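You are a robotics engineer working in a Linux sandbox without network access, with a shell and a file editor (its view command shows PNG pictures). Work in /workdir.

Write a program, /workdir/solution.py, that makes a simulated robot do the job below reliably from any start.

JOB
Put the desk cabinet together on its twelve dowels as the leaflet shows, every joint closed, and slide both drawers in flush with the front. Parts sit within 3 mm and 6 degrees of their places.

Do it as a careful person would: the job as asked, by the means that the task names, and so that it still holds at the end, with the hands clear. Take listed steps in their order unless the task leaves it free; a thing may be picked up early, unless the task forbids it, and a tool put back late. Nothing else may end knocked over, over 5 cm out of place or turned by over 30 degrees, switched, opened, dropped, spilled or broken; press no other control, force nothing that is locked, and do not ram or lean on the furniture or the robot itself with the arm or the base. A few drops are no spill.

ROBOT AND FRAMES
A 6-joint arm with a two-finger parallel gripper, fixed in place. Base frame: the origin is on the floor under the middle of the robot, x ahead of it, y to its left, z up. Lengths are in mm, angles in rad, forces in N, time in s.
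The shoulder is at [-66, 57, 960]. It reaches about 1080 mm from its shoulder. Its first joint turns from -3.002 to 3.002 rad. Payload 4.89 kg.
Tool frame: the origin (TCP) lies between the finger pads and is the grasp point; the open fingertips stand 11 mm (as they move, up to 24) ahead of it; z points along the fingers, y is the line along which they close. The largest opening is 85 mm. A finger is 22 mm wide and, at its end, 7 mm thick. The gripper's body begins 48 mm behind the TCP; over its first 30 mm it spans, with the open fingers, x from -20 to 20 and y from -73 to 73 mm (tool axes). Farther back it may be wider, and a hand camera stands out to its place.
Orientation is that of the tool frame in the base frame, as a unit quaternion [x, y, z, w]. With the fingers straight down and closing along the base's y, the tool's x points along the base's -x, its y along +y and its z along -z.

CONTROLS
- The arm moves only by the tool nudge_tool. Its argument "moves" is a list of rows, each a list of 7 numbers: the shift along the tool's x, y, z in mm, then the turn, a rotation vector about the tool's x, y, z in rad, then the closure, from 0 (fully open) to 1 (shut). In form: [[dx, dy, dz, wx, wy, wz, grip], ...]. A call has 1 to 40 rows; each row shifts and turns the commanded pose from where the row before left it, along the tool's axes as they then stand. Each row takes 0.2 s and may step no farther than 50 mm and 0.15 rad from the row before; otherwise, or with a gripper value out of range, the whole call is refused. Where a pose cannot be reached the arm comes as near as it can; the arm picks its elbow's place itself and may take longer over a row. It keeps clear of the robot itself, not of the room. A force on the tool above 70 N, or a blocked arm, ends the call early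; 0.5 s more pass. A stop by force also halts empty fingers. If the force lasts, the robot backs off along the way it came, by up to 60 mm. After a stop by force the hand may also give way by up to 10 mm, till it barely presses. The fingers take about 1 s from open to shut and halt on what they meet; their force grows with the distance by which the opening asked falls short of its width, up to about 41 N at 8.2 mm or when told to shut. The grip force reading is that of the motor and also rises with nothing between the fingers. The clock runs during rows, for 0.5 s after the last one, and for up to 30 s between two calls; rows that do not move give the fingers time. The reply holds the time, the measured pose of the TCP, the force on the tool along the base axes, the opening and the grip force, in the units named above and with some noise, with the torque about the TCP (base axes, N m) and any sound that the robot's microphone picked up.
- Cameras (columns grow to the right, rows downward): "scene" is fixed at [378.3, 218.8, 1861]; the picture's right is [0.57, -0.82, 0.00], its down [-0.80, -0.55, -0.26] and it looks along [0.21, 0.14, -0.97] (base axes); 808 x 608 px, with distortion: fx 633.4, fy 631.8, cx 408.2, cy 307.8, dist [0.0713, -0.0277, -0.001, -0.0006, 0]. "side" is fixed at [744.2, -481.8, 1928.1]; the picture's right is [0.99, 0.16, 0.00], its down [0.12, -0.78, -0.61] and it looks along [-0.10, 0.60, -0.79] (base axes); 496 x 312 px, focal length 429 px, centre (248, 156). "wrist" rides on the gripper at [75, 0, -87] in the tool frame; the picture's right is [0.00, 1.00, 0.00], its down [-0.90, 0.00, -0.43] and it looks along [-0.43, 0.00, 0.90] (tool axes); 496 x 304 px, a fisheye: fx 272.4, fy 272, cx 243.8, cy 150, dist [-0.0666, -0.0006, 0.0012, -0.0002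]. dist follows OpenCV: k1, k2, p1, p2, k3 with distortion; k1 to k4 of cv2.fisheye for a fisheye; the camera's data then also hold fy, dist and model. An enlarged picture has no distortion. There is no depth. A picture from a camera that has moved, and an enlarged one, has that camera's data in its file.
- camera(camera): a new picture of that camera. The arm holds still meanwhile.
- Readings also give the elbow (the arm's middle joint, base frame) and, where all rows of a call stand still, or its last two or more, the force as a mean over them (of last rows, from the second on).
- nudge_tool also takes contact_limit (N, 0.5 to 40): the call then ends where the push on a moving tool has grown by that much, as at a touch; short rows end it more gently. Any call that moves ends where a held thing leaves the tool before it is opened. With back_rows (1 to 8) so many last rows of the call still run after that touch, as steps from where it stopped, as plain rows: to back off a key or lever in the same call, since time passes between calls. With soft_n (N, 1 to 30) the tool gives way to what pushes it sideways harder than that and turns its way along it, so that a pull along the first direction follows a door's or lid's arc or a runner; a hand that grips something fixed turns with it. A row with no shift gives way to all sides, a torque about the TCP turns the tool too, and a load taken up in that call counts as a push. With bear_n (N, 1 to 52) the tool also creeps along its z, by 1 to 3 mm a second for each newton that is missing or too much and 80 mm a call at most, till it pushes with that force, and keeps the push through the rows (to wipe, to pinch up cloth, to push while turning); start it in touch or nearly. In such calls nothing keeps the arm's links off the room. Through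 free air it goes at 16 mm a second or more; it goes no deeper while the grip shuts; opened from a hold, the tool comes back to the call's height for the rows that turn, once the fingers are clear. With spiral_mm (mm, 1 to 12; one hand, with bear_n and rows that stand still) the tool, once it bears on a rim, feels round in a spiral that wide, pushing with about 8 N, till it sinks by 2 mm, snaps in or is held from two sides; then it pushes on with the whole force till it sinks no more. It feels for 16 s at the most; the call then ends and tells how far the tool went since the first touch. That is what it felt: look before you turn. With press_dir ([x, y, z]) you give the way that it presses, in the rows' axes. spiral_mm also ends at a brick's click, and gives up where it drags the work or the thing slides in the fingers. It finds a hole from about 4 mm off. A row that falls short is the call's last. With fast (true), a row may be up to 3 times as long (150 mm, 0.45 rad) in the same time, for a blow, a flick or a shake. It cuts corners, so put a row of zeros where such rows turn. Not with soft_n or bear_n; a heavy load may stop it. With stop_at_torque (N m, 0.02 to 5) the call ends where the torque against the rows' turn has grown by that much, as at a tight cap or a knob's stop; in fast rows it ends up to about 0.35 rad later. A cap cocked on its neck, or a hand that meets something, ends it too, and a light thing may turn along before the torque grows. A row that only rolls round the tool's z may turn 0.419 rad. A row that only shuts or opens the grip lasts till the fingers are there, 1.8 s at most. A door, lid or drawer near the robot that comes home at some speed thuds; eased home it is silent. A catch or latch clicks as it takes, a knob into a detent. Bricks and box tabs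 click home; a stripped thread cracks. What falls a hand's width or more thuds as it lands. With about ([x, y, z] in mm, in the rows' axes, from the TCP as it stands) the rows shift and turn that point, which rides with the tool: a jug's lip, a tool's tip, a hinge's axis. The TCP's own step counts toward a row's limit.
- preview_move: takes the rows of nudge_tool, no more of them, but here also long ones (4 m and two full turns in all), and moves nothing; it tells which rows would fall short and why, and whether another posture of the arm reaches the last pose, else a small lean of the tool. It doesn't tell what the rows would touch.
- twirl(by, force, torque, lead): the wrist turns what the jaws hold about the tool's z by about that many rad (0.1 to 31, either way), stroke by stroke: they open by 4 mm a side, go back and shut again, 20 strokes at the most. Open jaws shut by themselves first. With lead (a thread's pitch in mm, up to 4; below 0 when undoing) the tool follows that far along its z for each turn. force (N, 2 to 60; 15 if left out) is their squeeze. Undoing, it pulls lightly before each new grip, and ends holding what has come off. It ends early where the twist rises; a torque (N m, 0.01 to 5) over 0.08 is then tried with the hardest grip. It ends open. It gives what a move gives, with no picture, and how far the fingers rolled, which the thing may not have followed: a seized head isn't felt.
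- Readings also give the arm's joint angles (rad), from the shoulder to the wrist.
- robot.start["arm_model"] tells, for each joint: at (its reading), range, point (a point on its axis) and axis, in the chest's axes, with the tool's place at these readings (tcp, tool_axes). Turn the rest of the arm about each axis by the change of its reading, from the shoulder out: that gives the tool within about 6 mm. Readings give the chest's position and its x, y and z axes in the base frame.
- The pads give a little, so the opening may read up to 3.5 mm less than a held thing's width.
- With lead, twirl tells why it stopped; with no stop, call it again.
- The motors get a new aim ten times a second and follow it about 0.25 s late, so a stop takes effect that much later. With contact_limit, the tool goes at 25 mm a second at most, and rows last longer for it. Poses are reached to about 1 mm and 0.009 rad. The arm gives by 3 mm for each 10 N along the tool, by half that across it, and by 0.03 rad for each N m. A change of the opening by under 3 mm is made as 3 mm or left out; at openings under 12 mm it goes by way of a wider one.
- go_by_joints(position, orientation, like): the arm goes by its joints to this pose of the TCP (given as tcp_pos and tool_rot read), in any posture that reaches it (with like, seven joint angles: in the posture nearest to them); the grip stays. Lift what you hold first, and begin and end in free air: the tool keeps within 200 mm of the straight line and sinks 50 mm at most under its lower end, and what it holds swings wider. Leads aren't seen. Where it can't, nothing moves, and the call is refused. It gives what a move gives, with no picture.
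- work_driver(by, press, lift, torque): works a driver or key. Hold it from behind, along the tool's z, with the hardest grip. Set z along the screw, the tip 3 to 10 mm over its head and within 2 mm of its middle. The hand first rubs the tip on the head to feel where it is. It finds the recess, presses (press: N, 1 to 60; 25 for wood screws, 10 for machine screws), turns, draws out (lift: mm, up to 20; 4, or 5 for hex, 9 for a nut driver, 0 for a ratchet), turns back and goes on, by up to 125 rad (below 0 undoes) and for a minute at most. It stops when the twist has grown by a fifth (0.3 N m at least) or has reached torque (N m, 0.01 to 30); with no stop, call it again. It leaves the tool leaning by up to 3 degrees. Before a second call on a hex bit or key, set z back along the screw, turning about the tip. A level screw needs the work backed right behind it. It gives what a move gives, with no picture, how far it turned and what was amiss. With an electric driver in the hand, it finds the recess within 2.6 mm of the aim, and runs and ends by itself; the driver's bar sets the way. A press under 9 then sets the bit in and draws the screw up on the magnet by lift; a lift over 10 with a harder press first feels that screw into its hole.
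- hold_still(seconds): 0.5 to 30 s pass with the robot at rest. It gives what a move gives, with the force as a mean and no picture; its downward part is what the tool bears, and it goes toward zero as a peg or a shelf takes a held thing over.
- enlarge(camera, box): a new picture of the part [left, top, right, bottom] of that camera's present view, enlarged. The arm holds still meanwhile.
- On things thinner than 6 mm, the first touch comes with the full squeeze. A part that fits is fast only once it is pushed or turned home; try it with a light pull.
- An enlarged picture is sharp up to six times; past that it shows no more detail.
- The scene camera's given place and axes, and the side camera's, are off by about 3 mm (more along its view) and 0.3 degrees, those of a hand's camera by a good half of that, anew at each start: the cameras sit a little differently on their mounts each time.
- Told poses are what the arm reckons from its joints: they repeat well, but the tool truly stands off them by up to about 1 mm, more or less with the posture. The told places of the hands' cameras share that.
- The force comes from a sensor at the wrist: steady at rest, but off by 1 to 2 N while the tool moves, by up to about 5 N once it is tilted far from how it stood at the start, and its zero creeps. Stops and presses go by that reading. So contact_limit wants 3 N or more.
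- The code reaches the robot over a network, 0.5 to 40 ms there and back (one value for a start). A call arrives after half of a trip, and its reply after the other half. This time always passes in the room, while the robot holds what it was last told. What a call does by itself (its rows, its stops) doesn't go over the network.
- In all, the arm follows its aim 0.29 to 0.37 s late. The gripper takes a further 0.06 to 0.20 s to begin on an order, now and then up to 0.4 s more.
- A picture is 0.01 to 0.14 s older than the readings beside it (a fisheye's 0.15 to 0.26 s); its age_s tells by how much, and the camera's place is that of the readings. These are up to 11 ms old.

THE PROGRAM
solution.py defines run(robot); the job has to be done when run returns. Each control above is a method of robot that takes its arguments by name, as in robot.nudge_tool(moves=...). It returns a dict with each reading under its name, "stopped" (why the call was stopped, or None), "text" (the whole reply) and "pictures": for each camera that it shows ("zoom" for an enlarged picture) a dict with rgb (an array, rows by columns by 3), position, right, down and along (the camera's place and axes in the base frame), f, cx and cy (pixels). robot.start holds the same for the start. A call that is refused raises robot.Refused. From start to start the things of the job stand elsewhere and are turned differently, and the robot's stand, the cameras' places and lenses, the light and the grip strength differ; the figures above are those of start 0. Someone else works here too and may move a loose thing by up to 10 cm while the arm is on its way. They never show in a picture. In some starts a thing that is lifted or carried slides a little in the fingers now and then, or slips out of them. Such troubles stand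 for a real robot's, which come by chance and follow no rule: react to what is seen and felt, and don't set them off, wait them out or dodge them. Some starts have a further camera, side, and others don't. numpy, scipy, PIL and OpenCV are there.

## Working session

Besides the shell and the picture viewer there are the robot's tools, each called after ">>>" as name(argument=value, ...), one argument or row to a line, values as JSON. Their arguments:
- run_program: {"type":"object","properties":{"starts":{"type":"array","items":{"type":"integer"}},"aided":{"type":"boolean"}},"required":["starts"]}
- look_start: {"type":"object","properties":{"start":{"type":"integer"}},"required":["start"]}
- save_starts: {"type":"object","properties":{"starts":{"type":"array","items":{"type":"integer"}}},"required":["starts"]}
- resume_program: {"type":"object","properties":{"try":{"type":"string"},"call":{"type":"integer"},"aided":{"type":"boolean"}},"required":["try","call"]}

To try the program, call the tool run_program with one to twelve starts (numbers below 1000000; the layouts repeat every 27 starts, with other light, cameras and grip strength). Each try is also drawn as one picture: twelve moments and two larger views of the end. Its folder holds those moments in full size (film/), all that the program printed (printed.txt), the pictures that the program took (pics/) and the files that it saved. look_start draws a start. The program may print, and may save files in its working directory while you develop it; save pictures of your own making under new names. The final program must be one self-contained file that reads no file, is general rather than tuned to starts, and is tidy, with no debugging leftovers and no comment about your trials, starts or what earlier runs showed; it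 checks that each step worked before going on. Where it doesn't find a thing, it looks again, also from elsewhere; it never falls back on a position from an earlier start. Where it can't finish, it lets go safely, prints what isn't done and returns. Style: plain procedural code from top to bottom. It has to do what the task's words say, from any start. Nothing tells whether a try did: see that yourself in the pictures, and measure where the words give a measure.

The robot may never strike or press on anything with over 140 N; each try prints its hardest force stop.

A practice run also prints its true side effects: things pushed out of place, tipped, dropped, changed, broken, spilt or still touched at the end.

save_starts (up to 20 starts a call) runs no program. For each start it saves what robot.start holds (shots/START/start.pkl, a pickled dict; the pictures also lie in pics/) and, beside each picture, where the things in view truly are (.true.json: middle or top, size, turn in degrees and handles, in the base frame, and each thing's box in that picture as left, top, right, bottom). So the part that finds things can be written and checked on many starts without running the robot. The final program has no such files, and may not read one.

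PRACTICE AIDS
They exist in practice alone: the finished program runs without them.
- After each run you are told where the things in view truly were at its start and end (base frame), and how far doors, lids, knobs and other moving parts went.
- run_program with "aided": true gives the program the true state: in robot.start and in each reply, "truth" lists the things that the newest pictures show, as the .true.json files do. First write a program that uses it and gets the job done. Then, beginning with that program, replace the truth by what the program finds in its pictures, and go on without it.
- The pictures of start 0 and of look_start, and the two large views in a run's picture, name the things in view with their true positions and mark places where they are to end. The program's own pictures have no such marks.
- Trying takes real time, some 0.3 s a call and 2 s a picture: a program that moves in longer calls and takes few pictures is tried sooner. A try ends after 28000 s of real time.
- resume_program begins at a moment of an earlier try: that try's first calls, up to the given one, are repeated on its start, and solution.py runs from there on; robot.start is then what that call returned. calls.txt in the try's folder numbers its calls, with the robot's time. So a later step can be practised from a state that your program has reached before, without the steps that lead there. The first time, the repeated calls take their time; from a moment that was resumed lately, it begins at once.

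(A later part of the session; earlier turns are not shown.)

```bash
cd /workdir; cat dev/a_head.py; cat dev/c_motion.py
```

```text
"""Puts the desk cabinet together in the leaflet's order and slides both drawers in.

Every part is found by fitting the edges of its shape to pictures: the scene camera tells roughly where it is,
the wrist camera tells exactly, also how it sits in the fingers. Lengths are in mm, poses are 4 x 4 matrices.
"""
import functools
import itertools
import math

import cv2
import numpy as np
from scipy import ndimage, optimize
from scipy.spatial.transform import Rotation

# ---------------------------------------------------------------- the parts' shapes
# A shape's origin is the middle of its foot. The cabinet's x runs from left to right, its y from front to back.
# boxes have edges and a body, bulk only a body; rods are (end, end, radius), rings (middle, axis, radius).
# A ring that shows only as an outline also has the slopes of the two faces that meet in it, in degrees from its axis.
# holds are (place of the fingertips, closing axis, width, cost); pinches are the same for a thing that lies on its -y side,
# told by the pads' lowest corner. nudges are turns that the closing fingers can give a thing, flips those that leave it the same.
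# rests are the ways in which a part can come to rest (shift, turn), from the proper one to the least handy.
# tips are turns that spill what has fallen into it, strokes the lengths by which it may be shoved.

X, Y, UP = (1, 0, 0), (0, 1, 0), (0, 0, 1)
BASE_TOP, UPRIGHT_HEIGHT, PANEL_HEIGHT, DOWEL_LENGTH, TOP_THICKNESS = 21.0, 60.0, 67.5, 32.0, 18.0
UPRIGHT_X, HOLE_Y, BAY_X, GROOVE_Y, FRONT_Y = (-108.0, 0.0, 108.0), (-40.0, 40.0), (-54.0, 54.0), 54.9, -65.0
BASE_HOLE_DEPTH, UPRIGHT_HOLE_DEPTH, GROOVE_DEPTH, RACK_DEPTH = 13.0, 20.0, 8.6, 15.6
DRAWER_FRONT, DRAWER_BACK, KNOB_END = -57.5, 57.8, -79.5
QUARTER, STANDING = math.pi / 2, (0, 0, 0, 0, 0, 0)


def loop(points):
    return [(points[i - 1], points[i]) for i in range(len(points))]


def frame(x0, x1, y0, y1, z):
    return loop([(x0, y0, z), (x1, y0, z), (x1, y1, z), (x0, y1, z)])


BASE = dict(boxes=[((-117, -65, 3.5), (117, 65, BASE_TOP))],
            rings=[((x, y, BASE_TOP), UP, 5.1) for x in UPRIGHT_X for y in HOLE_Y],
            lines=frame(-99, -9, 52.7, 57.1, BASE_TOP) + frame(9, 99, 52.7, 57.1, BASE_TOP), period=2 * math.pi)
UPRIGHT = dict(boxes=[((-65, -9, 0), (65, 9, UPRIGHT_HEIGHT))],
               rings=[((x, 0, z), (0, 0, up), 5.2) for x in HOLE_Y for z, up in ((0, -1), (UPRIGHT_HEIGHT, 1))], pitch=3.0, period=math.pi,
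               holds=[((x, 0, 35), Y, 18, abs(x) / 60) for x in (0, -22, 22, -44, 44)],
               pinches=[((x, y, 30), UP, UPRIGHT_HEIGHT, 1 + abs(x + 5) / 50 + (y + 8.5) / 6) for x in (10, -5, -20, -35) for y in (-8.5, -1)],
               nudges=[(a, 0, 0) for a in (-0.22, 0.22, -0.44, 0.44)], flips=[X, Y],
               rests=[STANDING, (-30, 0, 65, 0, QUARTER, 0), (0, 30, 9, QUARTER, 0, 0)])
PANEL = dict(boxes=[((-44.3, -2.05, 0), (44.3, 2.05, PANEL_HEIGHT))], pitch=2.5, period=math.pi,
             holds=[((x, 0, z), Y, 4.1, abs(x) / 40 + (z - 45) / 30) for x in (0, -14, 14, -28, 28) for z in (45, 53)],
             pinches=[((x, -2.05, 33.75), UP, PANEL_HEIGHT, 1 + abs(x + 5) / 40) for x in (8, -5, -18, -30)], flips=[X, Y],
             rests=[STANDING, (-33.75, 0, 44.3, 0, QUARTER, 0), (0, 33.75, 2.05, QUARTER, 0, 0)])
PANEL_CORNERS = dict(lines=[((x, -1.4, z), (x, 1.4, z)) for x in (-44.3, 44.3) for z in (0, PANEL_HEIGHT)], pitch=0.35)
HELD_PANEL = dict(members=[(dict(PANEL, pitch=12.0), np.eye(4)), (PANEL_CORNERS, np.eye(4))])    # seen edge-on, its corners tell most
TOP = dict(boxes=[((-117, -65, 0), (117, 65, TOP_THICKNESS)), ((-69.5, 10.2, 18), (69.5, 21.8, 43.3)), ((-69.5, -21.8, 18), (69.5, -10.2, 43.3))],
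           period=math.pi, holds=[((x, 0, z), Y, 43.6, (x / 18) ** 2 / 2 + (z - 22) / 30) for x in (0, -10, 10, -22, 22) for z in (22, 26, 30)],
           nudges=[(0, 0, a) for a in (-0.3, 0.3, -0.6, 0.6)], rests=[STANDING], tips=[(0, -0.9, 0), (0, 0.9, 0)],
           strokes=[18, 35, 50, 70, 110, 150])
DRAWER = dict(boxes=[((-44, DRAWER_FRONT, 0), (44, -45.6, 57.7))],
              bulk=[((-44.2, -45.6, 0), (-38.2, DRAWER_BACK, 49.4)), ((38.2, -45.6, 0), (44.2, DRAWER_BACK, 49.4)),
                    ((-44.2, 51.8, 0), (44.2, DRAWER_BACK, 49.4)), ((-44.2, -45.6, 0), (44.2, DRAWER_BACK, 5)),
                    ((-6, -79, 23), (6, -57, 35))],
              lines=frame(-44.2, 44.2, -45.6, DRAWER_BACK, 49.4) + frame(-38.2, 38.2, -45.6, 51.8, 49.4)
              + frame(-44.2, 44.2, -45.6, DRAWER_BACK, 0) + [((x, DRAWER_BACK, 0), (x, DRAWER_BACK, 49.4)) for x in (-44.2, 44.2)],
              rods=[((0, -67, 28.9), (0, -77, 28.9), 8.95)],
              rings=[((0, -77.3, 28.9), (0, -1, 0), 8.95, 0, 45), ((0, -66.5, 28.9), (0, 1, 0), 8.95, 0, 45)], pitch=3.0, period=2 * math.pi,
              holds=[((0, -51.5, z), Y, 12, (z - 44) / 20) for z in (44, 47)] + [((0, 54.8, 30), Y, 6, 0.8)]
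              + [((x, y, z), X, 6, abs(y + 9) / 40 + (z - 23) / 20) for x in (-41.2, 41.2) for y in (-24, -9, 2, 12, 24) for z in (29, 39)],
              rests=[STANDING, (-25, 0, 44.2, 0, QUARTER, 0), (25, 0, 44.2, 0, -QUARTER, 0), (0, -25, DRAWER_BACK, -QUARTER, 0, 0)],
              tips=[(0, -2.05, 0), (0, 2.05, 0), (-2.05, 0, 0), (2.05, 0, 0)])
KNOB = dict(DRAWER, holds=[((0, y, 20), X, 18, 0) for y in (-76, -80)])
DOWEL = dict(bulk=[((-3.4, -3.4, 1), (3.4, 3.4, 31))], rods=[((0, 0, 1.6), (0, 0, 30.4), 5.0)],
             rings=[((0, 0, 16 + up * z), (0, 0, up), *ring) for z, *ring in ((16, 3.4), (16, 3.4, 45, 90), (14.4, 5.0, 0, 45)) for up in (-1, 1)],
             period=math.pi,
             holds=[((0, 0, z), (math.cos(k * math.pi / 8), math.sin(k * math.pi / 8), 0), 10, (z - 17) / 20) for k in range(8) for z in (17, 21)],
             pinches=[((0, -5, z), X, 10, 1 + (z - 22) / 20) for z in (22, 24.5, 27, 29)] + [((x, -5, 16), UP, 32, 2) for x in (-3, 3)], flips=[Y],
             rests=[STANDING, (0, 16, 5, QUARTER, 0, 0)])
HELD_DOWEL = dict(DOWEL, rings=DOWEL["rings"][2:])    # between the fingers, only its outline shows
HOLDER = dict(boxes=[((-80, -60, 0), (80, 60, 17.5))], period=math.pi)
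HOLDER_SEATS = [(x, y, 6.0) for y in (-40, 0, 40) for x in (-60, -20, 20, 60)]
RACK = dict(boxes=[((-30, -45, 0), (30, 45, 21.8))], lines=[((-30, y, 21.8), (30, y, 21.8)) for y in (-27.6, -22.4, 22.4, 27.6)],
            pitch=3.0, period=math.pi,
            holds=[((0, y, 11), X, 60, 0) for y in (-39, 39)] + [((0, 0, 5), X, 60, 0)], rests=[STANDING], strokes=[35])
RACK_SEATS, RACK_PLAY = [(0, -25, 6.2), (0, 25, 6.2)], 0.1
LEAFLET = dict(lines=loop([(-211, 130, 230), (-211, 0, 4), (211, 0, 4), (211, 130, 230)])[1:],
               bulk=[((-210, 1 + 13 * k, 0), (210, 250, 23 * (k + 1))) for k in range(12)], pitch=8.0, period=2 * math.pi)

EDGE_CONTRAST = 0.02
DESK_HEIGHT = 740.0    # the usual height; it only seeds the first fit, the desk itself is measured


# ---------------------------------------------------------------- the arm

S = {}          # the robot, its last readings, the commanded pose, the calibration and the things on the desk
FULL_OPENING = 85.3
SHUT = -1.0     # an opening that stands for the hardest grip
ROLL_LIMIT = 3.0
PATIENCE = 1500.0    # seconds after which a step is given up


class Trouble(Exception):
    """A step did not work out; its text tells what was seen or felt."""


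def learn_arm(start):
    model = start["arm_model"]
    point, axis = np.array(model["point"]) + start["chest position"], np.array(model["axis"])
    tcp = np.array(model["tcp"]) + start["chest position"]
    side = axis[1]
    offset = (point[6] - point[5]) @ -axis[5]
    wrist = point[5] - axis[5] * offset
    links = [np.linalg.norm(np.cross(point[b] - point[a], side)) for a, b in ((1, 3), (3, 4))]
    S.update(shoulder=point[0], upper=links[0], fore=links[1], sideways=(wrist - point[0]) @ side, wrist=offset,
             hand=np.linalg.norm(tcp - wrist), reach=sum(links) - 3)


def posture(T):
    """The arm's coordinates for tool poses: swing, the wrist's place in the arm's plane (out, up), pitch, lean, roll."""
    x, z = T[..., :3, 0], T[..., :3, 2]
    W = T[..., :3, 3] - S["hand"] * z - S["shoulder"]
    swing = np.arctan2(W[..., 1], W[..., 0]) - np.arcsin(np.minimum(1.0, S["sideways"] / np.hypot(W[..., 0], W[..., 1])))
    out, side = (np.stack([np.cos(a), np.sin(a), 0 * a], -1) for a in (swing, swing + QUARTER))
    e = unit(np.cross(z, side))
    V = W - S["wrist"] * e
    return np.stack([swing, dot(V, out), V[..., 2], np.arctan2(e[..., 2], dot(e, out)), np.arcsin(np.clip(dot(z, side), -1, 1)),
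                     np.arctan2(dot(np.cross(x, e), z), -dot(e, x))], -1)


def tool_at(q):
    out, side = np.array([math.cos(q[0]), math.sin(q[0]), 0]), np.array([-math.sin(q[0]), math.cos(q[0]), 0])
    e = math.cos(q[3]) * out + math.sin(q[3]) * np.array(UP)
    z = math.sin(q[4]) * side + math.cos(q[4]) * np.cross(side, e)
    x = -math.cos(q[5]) * e - math.sin(q[5]) * np.cross(z, e)
    p = S["shoulder"] + q[1] * out + [0, 0, q[2]] + S["sideways"] * side + S["wrist"] * e + S["hand"] * z
    return pose(p, R=np.stack([x, np.cross(z, x), z], 1))


def reachable(T, spare=0.0):
    _, out, up, pitch, lean, roll = np.moveaxis(posture(T), -1, 0)
    far = np.hypot(out, up)
    return (far > 250) & (far < S["reach"] - spare) & (pitch > -0.85) & (abs(lean) < 1.15) & (abs(roll) < ROLL_LIMIT - spare / 200)


def outward(p):
    return unit((np.asarray(p) - S["shoulder"]) * [1, 1, 0])


def distance(p):
    return np.linalg.norm((np.asarray(p) - S["shoulder"])[..., :2], axis=-1)


def bearing(p):
    return math.atan2(*outward(p)[1::-1])


def pointing_down(p, yaw, lean=0.0):
    """The tool at p with its camera on the side opposite to yaw; lean tips the fingers towards yaw."""
    return pose(p, yaw) @ pose(R=np.diag([-1.0, 1.0, -1.0])) @ step([0, 0, 0, 0, -lean, 0])


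def raised(T, by):
    return shift(z=by) @ T


def fingertip(opening):
    return math.sqrt(57 ** 2 - (opening / 2 - 6) ** 2) - 33


def hand_boxes(opening):
    tip, w = fingertip(opening), opening / 2
    boxes = [((-19, -42, -98), (19, 42, -48)), ((-38, -38, -190), (38, 38, -96)), ((-56, -18, -125), (-33, 18, -81))]
    for x, y0, y1, z0, z1 in [(11, w, w + 7, tip - 38, tip), (7.5, w, w + 13.5, tip - 41, tip - 5), (15, w, w + 33, tip - 55, tip - 37),
                              (19, min(w, 8) + w / 2, 47 + 0.7 * w, tip - 68, tip - 55), (19, min(w, 8) + w / 2, 56 + w / 2, -92, tip - 68)]:
        boxes += [((-x, y0, z0), (x, y1, z1)), ((-x, -y1, z0), (x, -y0, z1))]
    return boxes


def surface(boxes, pitch):
    points = []
    for lo, hi in boxes:
        axes = [np.linspace(a, b, int(math.ceil((b - a) / pitch)) + 1) for a, b in zip(lo, hi)]
        grid = np.stack(np.meshgrid(*axes, indexing="ij"), -1).reshape(-1, 3)
        points.append(grid[((grid == lo) | (grid == hi)).any(1)])
    return np.concatenate(points)


def gap(points, bodies, radius=0.0):
    """The least distance between the points (or balls) and the bodies."""
    least = 1e3
    low, high = points.min(0), points.max(0)
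    for T, lo, hi in bodies:
        middle, half = (lo + hi) / 2, (hi - lo) / 2
        centre = at(T, middle)
        if np.linalg.norm(np.maximum(0, np.maximum(low - centre, centre - high))) - np.linalg.norm(half) - np.max(radius) < min(least, 40):
            d = np.abs((points - centre) @ T[:3, :3]) - half
            least = min(least, (np.linalg.norm(np.maximum(d, 0), axis=1) + np.minimum(d.max(1), 0) - radius).min())
    return least


def arm_balls(T):
    q = posture(T)
    out, side = np.array([math.cos(q[0]), math.sin(q[0]), 0]), np.array([-math.sin(q[0]), math.cos(q[0]), 0])
    far = min(math.hypot(q[1], q[2]), S["reach"])
    rise = math.atan2(q[2], q[1]) + math.acos(np.clip((far ** 2 + S["upper"] ** 2 - S["fore"] ** 2) / (2 * far * S["upper"]), -1, 1))
    elbow = S["shoulder"] + S["upper"] * (math.cos(rise) * out + math.sin(rise) * np.array(UP))
    V = S["shoulder"] + q[1] * out + [0, 0, q[2]]
    W = T[:3, 3] - S["hand"] * T[:3, 2]
    chain = [elbow, V, V - 25 * side, V + S["sideways"] * side, W, W + 60 * T[:3, 2]]
    return np.concatenate([np.linspace(a, b, 8) for a, b in zip(chain, chain[1:])])


@functools.cache
def skin(opening):
    """Points on the hand and its camera."""
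    boxes = hand_boxes(opening)
    return np.concatenate([surface(boxes[3:7], 4), surface(boxes[:3] + boxes[7:] + [((36, -18, -130), (99, 18, -81))], 9)])


def hand_gap(T, opening, bodies):
    """How far the hand and the wrist keep from the bodies."""
    return min(gap(at(T, skin(round(opening))), bodies), gap(arm_balls(T), bodies, 62.0))


def note(reply):
    S.update(reply=reply, tool=pose(reply["tcp_pos"], R=Rotation.from_quat(reply["tool_rot"]).as_matrix()),
             force=np.array(reply["contact_force"], float), opening=reply["gripper_width"])
    return reply


def overdue():
    return S["reply"]["time_s"] > S["begun"] + PATIENCE


def slipped():
    return "left the tool" in (S["reply"]["stopped"] or "")


def check_hold():
    if held() and S["grip"] == SHUT and (slipped() or S["opening"] < held()["grip"]["width"] / 2):
        S.update(aim=S["tool"], adrift=True)
        raise Trouble("the %s slipped in the fingers" % held()["name"])


def rows_along(poses, stride):
    """Rows from the commanded pose through the poses. Each is rounded as the arm would, and the next makes up for it."""
    rows, here = [], S["aim"]
    closure = 1.0 if S["grip"] == SHUT else round(1 - S["grip"] / FULL_OPENING, 3)
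    for goal in poses:
        origin, change = here, inv(here) @ goal
        turn = turn_of(change)
        n = max(1, math.ceil(max(np.linalg.norm(change[:3, 3]) / stride, np.linalg.norm(turn) / (0.003 * stride)) - 0.02))
        for k in range(1, n + 1):
            part = inv(here) @ origin @ step(np.r_[change[:3, 3], turn] * k / n)
            row = np.r_[np.round(part[:3, 3], 1), np.round(turn_of(part), 4)]
            here = here @ step(row)
            rows.append(([float(v) for v in row] + [closure], here))
    return rows


def move(poses, stride=45.0, rest=0, **options):
    """Moves through the poses by at most stride mm a row, then rests for some rows. Tells whether it got there.

    Only a move with options may be stopped on the way; any other stop is trouble."""
    rows = rows_along(poses, stride)
    rows += [([0.0] * 6 + rows[-1][0][6:], rows[-1][1])] * rest
    for first in range(0, len(rows), 40):
        batch = rows[first:first + 40]
        reply = note(S["robot"].nudge_tool(moves=[row for row, _ in batch], **options))
        S["aim"] = batch[-1][1]
        dbg_move(reply, options) #dbg
        if reply["stopped"] or "bear_n" in options or "out of reach" in reply["text"]:
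            S.update(aim=S["tool"], adrift=True)
        check_hold()
        if reply["stopped"] and not options:
            raise Trouble("the arm " + reply["stopped"])
        if reply["stopped"]:
            return False
    return True


def touch(goal, limit=4.0, stride=2.5):
    """Goes slowly and straight towards the goal until the tool meets something. Tells whether it did."""
    start = S["aim"]
    if move([goal], stride, contact_limit=limit):
        return False
    if np.linalg.norm(turn_of(inv(start) @ goal)) < 0.03:
        way = unit((goal - start)[:3, 3])
        S["aim"] = pose(start[:3, 3] + way * ((S["tool"] - start)[:3, 3] @ way), R=goal[:3, :3])
    return True


def press(force, floor, stride=11.0):
    """Pushes straight down with up to that force until the tool is at the height floor, then eases off.

    The arm gives way under the load, outwards and by pitching; the aim leads by as much."""
    start, tare, aside = S["aim"], S["force"], np.zeros(3)
    out = outward(start[:3, 3])
    for _ in range(10):
        push, level = S["force"] - tare, S["tool"][2, 3]
        load = max(0.0, level - S["aim"][2, 3] + min(0.5 * (force - push[2]), stride))
        aside += 0.1 * push * [1, 1, 0]
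        lead = Rotation.from_rotvec(0.0009 * load * np.cross(UP, out)).as_matrix()
        move([pose(np.r_[start[:2, 3], level - load] + aside - 0.13 * load * out, R=lead @ start[:3, :3])], stride / 4, rest=2)
        dbg("       press", round(S["tool"][2, 3] - floor, 2), S["force"] - tare) #dbg
        if S["tool"][2, 3] < floor or (S["force"][2] - tare[2] > 0.9 * force - 1 and level - S["tool"][2, 3] < 0.2):
            break
    move([raised(start, S["tool"][2, 3] - start[2, 3])], 10)


def set_grip(opening, rest=0):
    S["grip"] = opening
    move([S["aim"]], rest=rest)


def anchor(T):
    """Commands the pose outright, so that the commanded pose is known again after a stop. T is where the tool is, in free air."""
    try:
        note(S["robot"].go_by_joints(position=[float(v) for v in T[:3, 3]], like=S["reply"]["joint angles"],
                                     orientation=[float(v) for v in Rotation.from_matrix(T[:3, :3]).as_quat()]))
        S.update(aim=T, adrift=False)
    except S["robot"].Refused:
        dbg("anchor refused") #dbg
        S["aim"] = S["tool"]
    check_hold()


def within_reach(q):
    q = q.copy()
    q[1] = min(q[1], math.sqrt((S["reach"] - 0.5) ** 2 - q[2] ** 2))
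    return q


def route(start, goal, height, radius):
    """Poses from start to goal: up to the height, round within the radius, and down. Gives the three legs."""
    ends = [posture(start), posture(goal)]
    near = abs(ends[0][0] - ends[1][0]) < 0.12 and abs(ends[0][5] - ends[1][5]) < 0.5
    stations = []
    for T, q in zip((start, goal), ends):
        above = within_reach(q + [0, 0, max(0.0, height - T[2, 3]), 0, 0, 0])
        inward = 0.0 if near else max(0.0, distance(tool_at(above)[:3, 3]) - radius)
        stations.append([q, above, above - [0, inward, 0, 0, 0, 0]])
    stations = stations[0] + stations[1][::-1]
    legs = []
    for k, (a, b) in enumerate(zip(stations, stations[1:])):
        n = math.ceil(np.max(np.abs(b - a) / [0.045, 40, 40, 0.09, 0.09, 0.125]) - 0.02)
        legs.append([])
        for i in range(1, n + 1):
            q = a + (b - a) * i / n
            if k in (0, 4):
                q[1] = max(a[1], b[1])
            if k == 2:
                q[2] += max(0.0, height - tool_at(q)[2, 3])
            legs[k].append(tool_at(within_reach(q)))
    return legs[0], legs[1] + legs[2] + legs[3], legs[4] + [goal]


# ---------------------------------------------------------------- taking pictures

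def wrist_view(points):
    """An enlarged wrist picture that holds the points."""
    lens = S["lens"]
    Q = at(inv(S["tool"] @ S["eye"]), points)
    q = np.clip(Q[:, :2] / np.maximum(Q[:, 2:], 10), [-0.95, -0.95], [0.95, 0.62])
    middle, half = (q.min(0) + q.max(0)) / 2, max(0.152, (q.max(0) - q.min(0)).max() / 2 + 0.02)
    middle[1] = np.clip(middle[1], -0.55, 0.5)
    ends = middle + [[-half, 0], [half, 0]]
    r = np.linalg.norm(ends, axis=1, keepdims=True) + 1e-9
    angle = np.arctan(r)
    uv = ends / r * angle * (1 + lens["dist"][0] * angle ** 2) * lens["f"] + [lens["cx"], lens["cy"]]
    height, width = lens["rgb"].shape[:2]
    box = np.clip([uv[0, 0], uv[:, 1].min() - 5, uv[1, 0], uv[:, 1].max() + 5], 0, [width, height] * 2)
    picture = S["robot"].enlarge(camera="wrist", box=[int(round(v)) for v in box])["pictures"]["zoom"]
    view = as_view(picture, S["mount"])
    view["tool"] = view["T"] @ inv(S["mount"]) @ inv(S["eye"])
    view["hand"] = solids(dict(boxes=hand_boxes(S["opening"])), view["tool"], 1.0)
    view["rgb"] = picture["rgb"] #dbg
    return view


def scene_view(points=None):
    """The scene camera's picture, or an enlarged part of it that holds the points."""
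    if points is None:
        picture = S["robot"].camera(camera="scene")["pictures"]["scene"]
    else:
        uv = project(S["overview"], points)
        middle, half = (uv.min(0) + uv.max(0)) / 2, np.maximum((uv.max(0) - uv.min(0)) / 2 + 6, [68, 51])
        height, width = S["overview"]["img"].shape[:2]
        box = np.clip(np.r_[middle - half, middle + half], [0, 0, 20, 20], [width - 20, height - 20, width, height])
        picture = S["robot"].enlarge(camera="scene", box=[int(v) for v in box])["pictures"]["zoom"]
    view = as_view(picture)
    view["T"] = S["scene_error"] @ view["T"]
    view["rgb"] = picture["rgb"] #dbg
    return view


def viewpoint(point, yaw, lean, far):
    """The tool pose from which the wrist camera sees the point well ahead of the fingers, from that far."""
    T = pointing_down((0, 0, 0), yaw, lean)
    T[:3, 3] = point - at(T, S["eye"][:3, 3] + far * np.array([-0.28, 0, 0.96]))
    return tool_at(within_reach(posture(T)))
```

```bash
cd /workdir; sed -n 1,380p dev/e_task.py
```

```text
# ---------------------------------------------------------------- choosing a grip
# A grip has the tool's pose in the thing's frame as the fingers close (take) and from then on (hold).

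STANDOFF = 55.0
LEAST_ROOM = 2.5
LIFT = shift(z=25)


def tools_round(point, axis, width, pinch):
    """The tool poses that close along the axis with the fingertips, or for a pinch the pads' lowest corner, at the point."""
    down = np.array([0, -1.0, 0] if pinch else [0, 0, -1.0])
    for y in (np.array(axis, float), -np.array(axis, float)):
        for angle in (np.arange(-6, 7) if pinch else np.arange(36)) * math.pi / 18:
            z = math.cos(angle) * down + math.sin(angle) * np.cross(y, down)
            x = np.cross(y, z)
            yield pose(point - z * fingertip(width) - 11 * pinch * np.sign(round(x @ down, 6)) * x, R=np.stack([x, y, z], 1))


def grips_of(shape, nudged=False):
    key = (id(shape), nudged)
    if key not in S["grips"]:
        S["grips"][key] = found = []
        for pinch in (False, True)[:2 - nudged]:
            for point, axis, width, cost in shape.get("pinches" if pinch else "holds", []):
                if nudged:
                    changes = [(about(point, turn), 4 * np.linalg.norm(turn)) for turn in shape.get("nudges", [])]
                else:
                    changes = [(np.eye(4), 0)] + [(flip, 0.3) for flip in flips_of(shape)]
                found += [dict(hold=hold, take=change @ hold, width=width, open=82 if nudged else width + (12 if pinch else 17),
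                               nudged=nudged, pinch=pinch, cost=cost + extra)
                          for hold in tools_round(point, axis, width, pinch) for change, extra in changes]
    return S["grips"][key]


def strain(tools):
    """How awkward these tool poses are: a lean costs most, a camera on the side away from the robot a little."""
    lean = np.arccos(np.clip(-tools[..., 2, 2], -1, 1))
    cost = 3 * lean ** 2 + 0.15 * (1 + dot(tools[..., :3, 0], outward(tools[..., :3, 3])))
    return np.where((lean < 1.1) & reachable(tools, 4), cost, np.inf)


def room(shape, T, grip, way, taking, others):
    """How much room the hand has to take a thing from T or to leave it there; way moves it from there into free air."""
    tool = T @ grip["take" if taking else "hold"]
    path = [tool, tool @ shift(z=-STANDOFF / 2), tool @ shift(z=-STANDOFF)]
    if not reachable(np.array([tool, path[-1], way @ tool]), 4).all():
        return -1.0
    own = solids(shape, T)
    tests = [(tool, grip["width"] + 8, [] if taking and grip["nudged"] else own)]
    tests += [(P, grip["open"], own) for P in path] + [(way @ tool, grip["width"], [])]
    brush = LEAST_ROOM + 0.5 if grip["pinch"] and abs(T[2, 1]) > 0.9 else 0.0    # a pinch may brush what the thing lies on
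    least = 1e3
    for P, opening, itself in tests:
        least = min(least, hand_gap(raised(P, brush), opening, others))
        if least >= LEAST_ROOM:
            least = min(least, 2 * hand_gap(P, opening, itself))
        if least < LEAST_ROOM:
            break
    return least


def round_about(thing):
    return bodies([thing]) + desk_body()


def take_costs(thing, grips):
    """What it costs to take the thing with each grip. After trouble, chance mixes them, so that another grip gets its turn."""
    mix = np.random.default_rng(S["troubles"]).random(len(grips)) * min(1.0, 0.4 * max(0, S["troubles"] - 1))
    lying = "pinches" in thing["shape"] and abs(known(thing)[2, 1]) > 0.85 and thing is not held()
    costs = np.array([np.inf if lying and not grip["pinch"] else grip["cost"] for grip in grips])
    return costs + strain(known(thing) @ np.array([grip["take"] for grip in grips])) + mix


def plan(thing, goals, way, grips=None):
    """The best grip with which the thing can be taken from where it is to one of the goals, or None."""
    grips = grips or grips_of(thing["shape"])
    shape, T, others = whole(thing), known(thing), round_about(thing)
    costs = take_costs(thing, grips)
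    grips, costs = list(itertools.compress(grips, costs < np.inf)), costs[costs < np.inf]
    if not grips:
        return None
    costs = costs[:, None] + 1.5 * strain(np.array(goals)[None] @ np.array([grip["hold"] for grip in grips])[:, None])
    best, lowest, rooms, left = None, np.inf, {}, 400
    for i, j in zip(*np.unravel_index(np.argsort(costs, axis=None), costs.shape)):
        if costs[i, j] >= lowest or left < 0:
            break
        if i not in rooms:
            rooms[i] = 7.0 if thing is held() else room(shape, T, grips[i], LIFT, True, others)
        if rooms[i] >= LEAST_ROOM:
            least = min(rooms[i], room(shape, goals[j], grips[i], way, False, others))
            left -= 30 if best else 1
            if least >= LEAST_ROOM and costs[i, j] + 0.12 * max(0, 7 - least) < lowest:
                best, lowest = dict(grips[i], room=least), costs[i, j] + 0.12 * max(0, 7 - least)
    return best


def grips_for(thing, rest, nudged):
    """The best few grips that have room where the thing is, and with which it can be turned to this rest."""
    if thing is held():
        return [dict(thing["grip"], hold=inv(thing["seat"]), take=inv(thing["seat"]))]
    grips = [grip for grip in grips_of(thing["shape"], nudged) if (rest @ grip["hold"])[2, 2] < -0.46]
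    if not grips:
        return []
    costs = take_costs(thing, grips) + np.array([3 * math.acos(-min(1.0, max(-1.0, (rest @ grip["hold"])[2, 2]))) ** 2 for grip in grips])
    shape, others = whole(thing), round_about(thing)
    fitting = (grips[k] for k in np.argsort(costs) if costs[k] < np.inf and room(shape, known(thing), grips[k], LIFT, True, others) >= LEAST_ROOM)
    return list(itertools.islice(fitting, 20))


# ---------------------------------------------------------------- choosing a place to set a thing down

def drawer_lane(bays=BAY_X):
    """The room in front of the cabinet that a drawer needs on its way in."""
    return dict(boxes=[((x - 48, -222, BASE_TOP + 2), (x + 48, FRONT_Y, 100)) for x in bays])


def free_spots(thing, rest, taken=(), rim=15):
    """Poses on the desk in which the thing, resting in this way, has room round it, the nearest first."""
    now = known(thing)
    clearance = clearance_map(bodies([thing]) + solids(drawer_lane(), known(named("base"))) + list(taken), rim)
    box = corners(solids(whole(thing), rest))
    footprint = surface([(box.min(0) * [1, 1, 0], box.max(0) * [1, 1, 0] + UP)], 20)[::2]
    places = np.array([(x, y, S["desk"]) for x in range(200, 1000, 20) for y in range(-500, 900, 20)])
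    places = places[(distance(places) > 480) & (distance(places) < 880)]
    spots = []
    for turn in np.arange(-5, 7) * math.pi / 6:
        yaw = yaw_of(now @ inv(rest)) + turn
        least = read_off(S["chart"], clearance, places[:, None] + at(pose(yaw=yaw), footprint)).min(1)
        costs = np.linalg.norm(places - now[:3, 3], axis=1) + 30 * abs(turn) + 4 * np.maximum(0, 60 - least)
        spots += [(cost, p, yaw) for cost, p in zip(costs[least > 15], places[least > 15])]
    spots.sort(key=lambda spot: spot[0])
    return [pose(p, yaw) @ rest for _, p, yaw in spots[:10] + spots[10:1200:17]]


def stations(thing, rest):
    """Where the thing can be left in this rest, as (host, pose). A panel stands only in the rack."""
    if thing["shape"] is PANEL and abs(rest[2, 1]) < 0.5:
        rack = named("rack")
        slots = [p for p in RACK_SEATS if all(guest is thing or abs(guest["seat"][1, 3] - p[1]) > 10 for guest in guests(rack))]
        return [(rack, known(rack) @ pose(p) @ turn @ rest) for p in slots for turn in HALF_TURNS]
    return [(None, T) for T in free_spots(thing, rest)]


def plan_move(thing, rests, will_do):
    """A grip, a host and a pose for leaving the thing in one of the rests, such that will_do() holds with it there; or None."""
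    now = dict(thing)
    for nudged, rest in itertools.product((False, True), rests):
        grips = grips_for(thing, rest, nudged)
        for host, T in stations(thing, rest) if grips else []:
            grip = plan(thing, [T], LIFT, grips)
            thing.update(host=None, T=T)
            fine = grip and will_do()
            thing.update(now)
            if fine:
                return grip, host, T
    return None


# ---------------------------------------------------------------- taking and leaving things

HALF_TURNS = [np.eye(4), pose(yaw=math.pi)]


def pick(thing, grip, lift=25):
    """Looks at the thing from close by and takes it. Gives False if it lies so differently that the grip will not do."""
    def missed(why):
        """What sits in another thing may have been moved along with it, so it does not count as lost at once."""
        return Trouble("the %s %s" % (thing["name"], why)) if thing["host"] and S["troubles"] < 2 else lose(thing, why)

    dbg("pick", thing["name"], "lean %.0f" % math.degrees(math.pi - tilt_of(known(thing) @ grip["take"])), "room %.1f" % grip["room"], grip["hold"][:3, 3], "nudged" * grip["nudged"], "pinch" * grip["pinch"]) #dbg
    S["grip"] = grip["open"]
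    travel(known(thing) @ grip["take"] @ shift(z=-STANDOFF))
    view = look(named(thing["host"]) if thing["host"] else thing)
    if thing["host"] and not look_in_seat(thing, view, [0.5, 0.5, 0.2, 0.004, 0.004, 0.004] if thing["shape"] is DOWEL else PLAY, None):
        raise lose(thing, "is not in the " + thing["host"])
    tool = pose_of(thing) @ grip["take"]
    if np.linalg.norm((tool @ shift(z=-STANDOFF) - S["aim"])[:3, 3]) > 12:
        return False
    if room(whole(thing), pose_of(thing), grip, shift(z=lift), True, round_about(thing)) < 1:
        return False
    move([tool @ shift(z=-STANDOFF + 10), tool @ shift(z=-30)], 25)
    if touch(tool, 5, 5) and np.linalg.norm((S["tool"] - tool)[:3, 3]) > 3:
        raise missed("could not be reached, the fingers met something")
    try:
        set_grip(SHUT, 1)
    except Trouble:
        if not slipped():    # a thing that turns between the closing fingers is reported as a slip
            raise
        set_grip(SHUT, 1)
    dbg("  gripped", S["opening"], S["force"]) #dbg
    if not max(0.6 * grip["width"], grip["width"] - 4) < S["opening"] < grip["width"] + (12 if grip["nudged"] else 2.5):
        why = "was not gripped, the fingers closed to %.1f mm" % S["opening"]
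        set_grip(grip["open"])
        raise missed(why)
    off = inv(tool) @ S["tool"]
    thing.update(T=pose_of(thing), host="hand", seat=inv(grip["hold"] @ step([off[0, 3], 0, off[2, 3], 0, turn_of(off)[1], 0])), grip=grip)
    thing["stands on"] = None
    if lift:
        move([raised(tool, lift)], 9)
    return True


def tool_for(T):
    """The tool pose that puts the held thing at T."""
    return T @ inv(held()["seat"])


def let_go(host, T):
    """Opens the fingers and backs off; the thing that they held stays at the pose T in that host, or on the desk."""
    thing = held()
    set_grip(thing["grip"]["open"], 1)
    thing.update(host=host and host["name"], T=T, seat=T)
    move([S["aim"] @ shift(z=-32)], 16)


def best_goal(goals, way):
    """Which of the goals suits the held thing as it sits in the fingers, or None."""
    thing = held()
    grip = dict(thing["grip"], hold=inv(thing["seat"]))
    costs = strain(np.array(goals) @ grip["hold"])
    return next((k for k in np.argsort(costs) if costs[k] < np.inf and room(whole(thing), goals[k], grip, way, False, round_about(thing)) > 0), None)


def set_down(T):
    travel(tool_for(LIFT @ T))
    look_in_hand()
    move([tool_for(raised(T, 14))], 20)
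    touch(tool_for(raised(T, -8)), 3.5, 2)
    let_go(None, T)


def lower_in(T, depth, force):
    """Lowers the held thing by that depth into its place at T, feeling for the way in. Gives what it still lacks."""
    tool = tool_for(T)
    caught = 2.5 if held()["shape"] is TOP else depth - 4    # the top can hang on one dowel while its other end sinks

    def lack():
        return S["tool"][2, 3] - tool[2, 3]

    for tries_left in (2, 1, 0):
        touch(raised(tool, -1.5), 5, 2.5)
        dbg("  lowered", round(lack(), 1), S["tool"][:2, 3] - tool[:2, 3]) #dbg
        if caught < lack() < depth + 2.5:
            press(min(force, 12), tool[2, 3], 3)
        if not caught < lack() < depth + 2.5 or not tries_left:
            break
        move([S["aim"]], rest=3, bear_n=10, spiral_mm=3, press_dir=[float(v) for v in -S["aim"][2, :3]])
        tool = pose(np.r_[S["tool"][:2, 3], tool[2, 3]], R=tool[:3, :3])
        S["aim"] = raised(tool, lack())
    if 1 < lack() < depth - 3:
        press(force, tool[2, 3], 5)
    return lack()


def square_up(goals, way):
    """Stands the held panel on the desk between the loose fingers and grips it anew, as suits the goals best.

    It then sits square in the fingers, and only its place along its length is left to be seen."""
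    panel, now = held(), dict(held())
    grips = [grip for grip in grips_of(PANEL) if np.allclose(grip["take"], grip["hold"]) and grip["hold"][1, 1] * panel["seat"][1, 1] > 0.5]
    for T in free_spots(panel, np.eye(4)):
        panel.update(host=None, T=T)
        grip = plan(panel, goals, way, grips)
        panel.update(now)
        if grip and best_goal([T], shift(z=45)) is not None:
            break
    else:
        raise Trouble("the %s finds no place to stand" % panel["name"])
    dbg("square up at", T[:3, 3], "lean %.0f" % math.degrees(math.pi - tilt_of(grip["hold"])), grip["hold"][:3, 3]) #dbg
    travel(tool_for(raised(T, 45)), 0)
    if not touch(tool_for(raised(T, -16)), 3, 3):
        raise Trouble("the %s did not meet the desk" % panel["name"])
    dbg("  stands at", round(pose_of(panel)[2, 3] - T[2, 3], 1)) #dbg
    set_grip(14, 2)
    move([T @ grip["hold"]], 12, rest=1)
    panel.update(T=T, grip=grip, seat=inv(grip["hold"]))
    set_grip(SHUT, 2)
    view = wrist_view(extent(panel, 20))
    seen, score, _ = fit([view], HELD_PANEL, T, [2, 0.6, 0.2, 0.008, 0.002, 0.008], (20, 0, 0, 0, 0, 0), bodies([panel]))
    dbg("  stood anew", (inv(T) @ seen)[:3, 3], 1000 * turn_of(inv(T) @ seen), round(score, 2)) #dbg
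    dbg_fit("anew", view, [(HELD_PANEL, seen)], bodies([panel])) #dbg
    if score > 0.45:
        panel["seat"] = inv(view["tool"]) @ seen
    move([raised(S["aim"], 25)], 9)


def put_in(host, way_in, turns, depth, force, beside=(), aside=0):
    """Puts the held thing into its host and lets go. Tells whether it went in.

    way_in() gives the thing's poses in the host from free air to its seat; the last leg goes down, by depth into a hole or groove.
    The host and the parts beside the seat are looked at first, from aside if the thing hides them.
    A panel that has moved in the fingers, or is held off its middle and would swing at a touch, is squared up first."""
    thing = held()

    def best_path():
        paths = [[known(host) @ seat @ turn for seat in way_in()] for turn in turns]
        k = best_goal([path[-1] for path in paths], paths[0][0] @ inv(paths[0][-1]))
        return None if k is None else paths[k]

    sure = not (edge_on(thing) and host["shape"] is BASE and abs(at(inv(thing["seat"]), (0, 0, 12))[0]) > 6)
    for least in (0.8, 0.75, 0.65, 0.5):
        if not sure:
            path = [known(host) @ seat for seat in way_in()]
            square_up([path[-1] @ turn for turn in turns], path[0] @ inv(path[-1]))
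        path = best_path()
        if path is None:
            return False
        hover = tool_for(path[0])
        if aside:
            sides = [raised(hover, 45) @ shift(30, y, 0) for y in (-aside, aside)]
            hover = tool_at(within_reach(posture(min(sides, key=lambda T: distance(T[:3, 3])))))
        travel(hover)
        sure = look_in_hand(least)
        if not sure:
            continue
        view = look(host)
        if beside:
            look_at_parts(host, beside, view)
        path = best_path()
        if path is None or np.linalg.norm(turn_of(inv(hover) @ tool_for(path[0]))) > 0.3:
            continue
        tools = [tool_for(T) for T in path[:-1]]
        move([pose(np.r_[tools[0][:2, 3], max(hover[2, 3], tools[0][2, 3])], R=tools[0][:3, :3]), tools[0]], 25)
        passed = tools[:1] + list(itertools.takewhile(lambda T: not touch(T, 4 if T is tools[1] else 10, 5), tools[1:]))
        if len(passed) == len(tools):
            lack = lower_in(path[-1], depth, force)
            if lack > 2:
                sure = look_in_hand()
                lack = pose_of(thing)[2, 3] - path[-1][2, 3]
            if sure and lack < (3 if thing["shape"] is TOP and least > 0.5 else min(depth - 4, 12)):
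                let_go(host, inv(host["T"]) @ raised(path[-1], max(0.0, lack)))
                return True
        dbg("  retreat", len(passed), len(tools)) #dbg
        for T in passed[::-1]:
            touch(T, 25, 5)
    return False


def straight_down(seat, depth):
    return [raised(seat, depth + 18), seat]


def move_thing(thing, will_do=None):
    """Leaves the thing where will_do() holds, or else in a handier rest or on the way to one. Tells whether there is a way to."""
    def to_handier_rest():
        return plan_move(thing, rests[:-1], lambda: True)

    rests = rests_of(thing["shape"])
    rests = rests if thing is held() else rests[:rest_of(thing) + 1]
    found = (will_do and plan_move(thing, rests, will_do)) or to_handier_rest()
    if not found and len(rests) > 1 and thing is not held():
        found = plan_move(thing, rests[-1:], to_handier_rest)
    found = found or plan_move(thing, rests[-1:], lambda: True)
    if not found:
        return False
    grip, host, T = found
    dbg("move", thing["name"], "from", pose_of(thing)[:3, 3], "to", T[:3, 3], T[2, :3], host and host["name"]) #dbg
    thing.setdefault("home", pose_of(thing))
    if thing is held() or pick(thing, grip):
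        if host is None:
            set_down(T)
        else:
            seat = inv(host["T"]) @ T
            if not put_in(host, lambda: straight_down(seat, RACK_DEPTH), [np.eye(4)], RACK_DEPTH, 8):
                raise Trouble("the %s did not go into the %s" % (thing["name"], host["name"]))
    return True


# ---------------------------------------------------------------- sliding the cabinet to where the work can be done

def upright_at(x):
    return named(S["places"]["upright", x])


def upright_seat(x):
    return pose((x * 1.003, 0, BASE_TOP), QUARTER)
```

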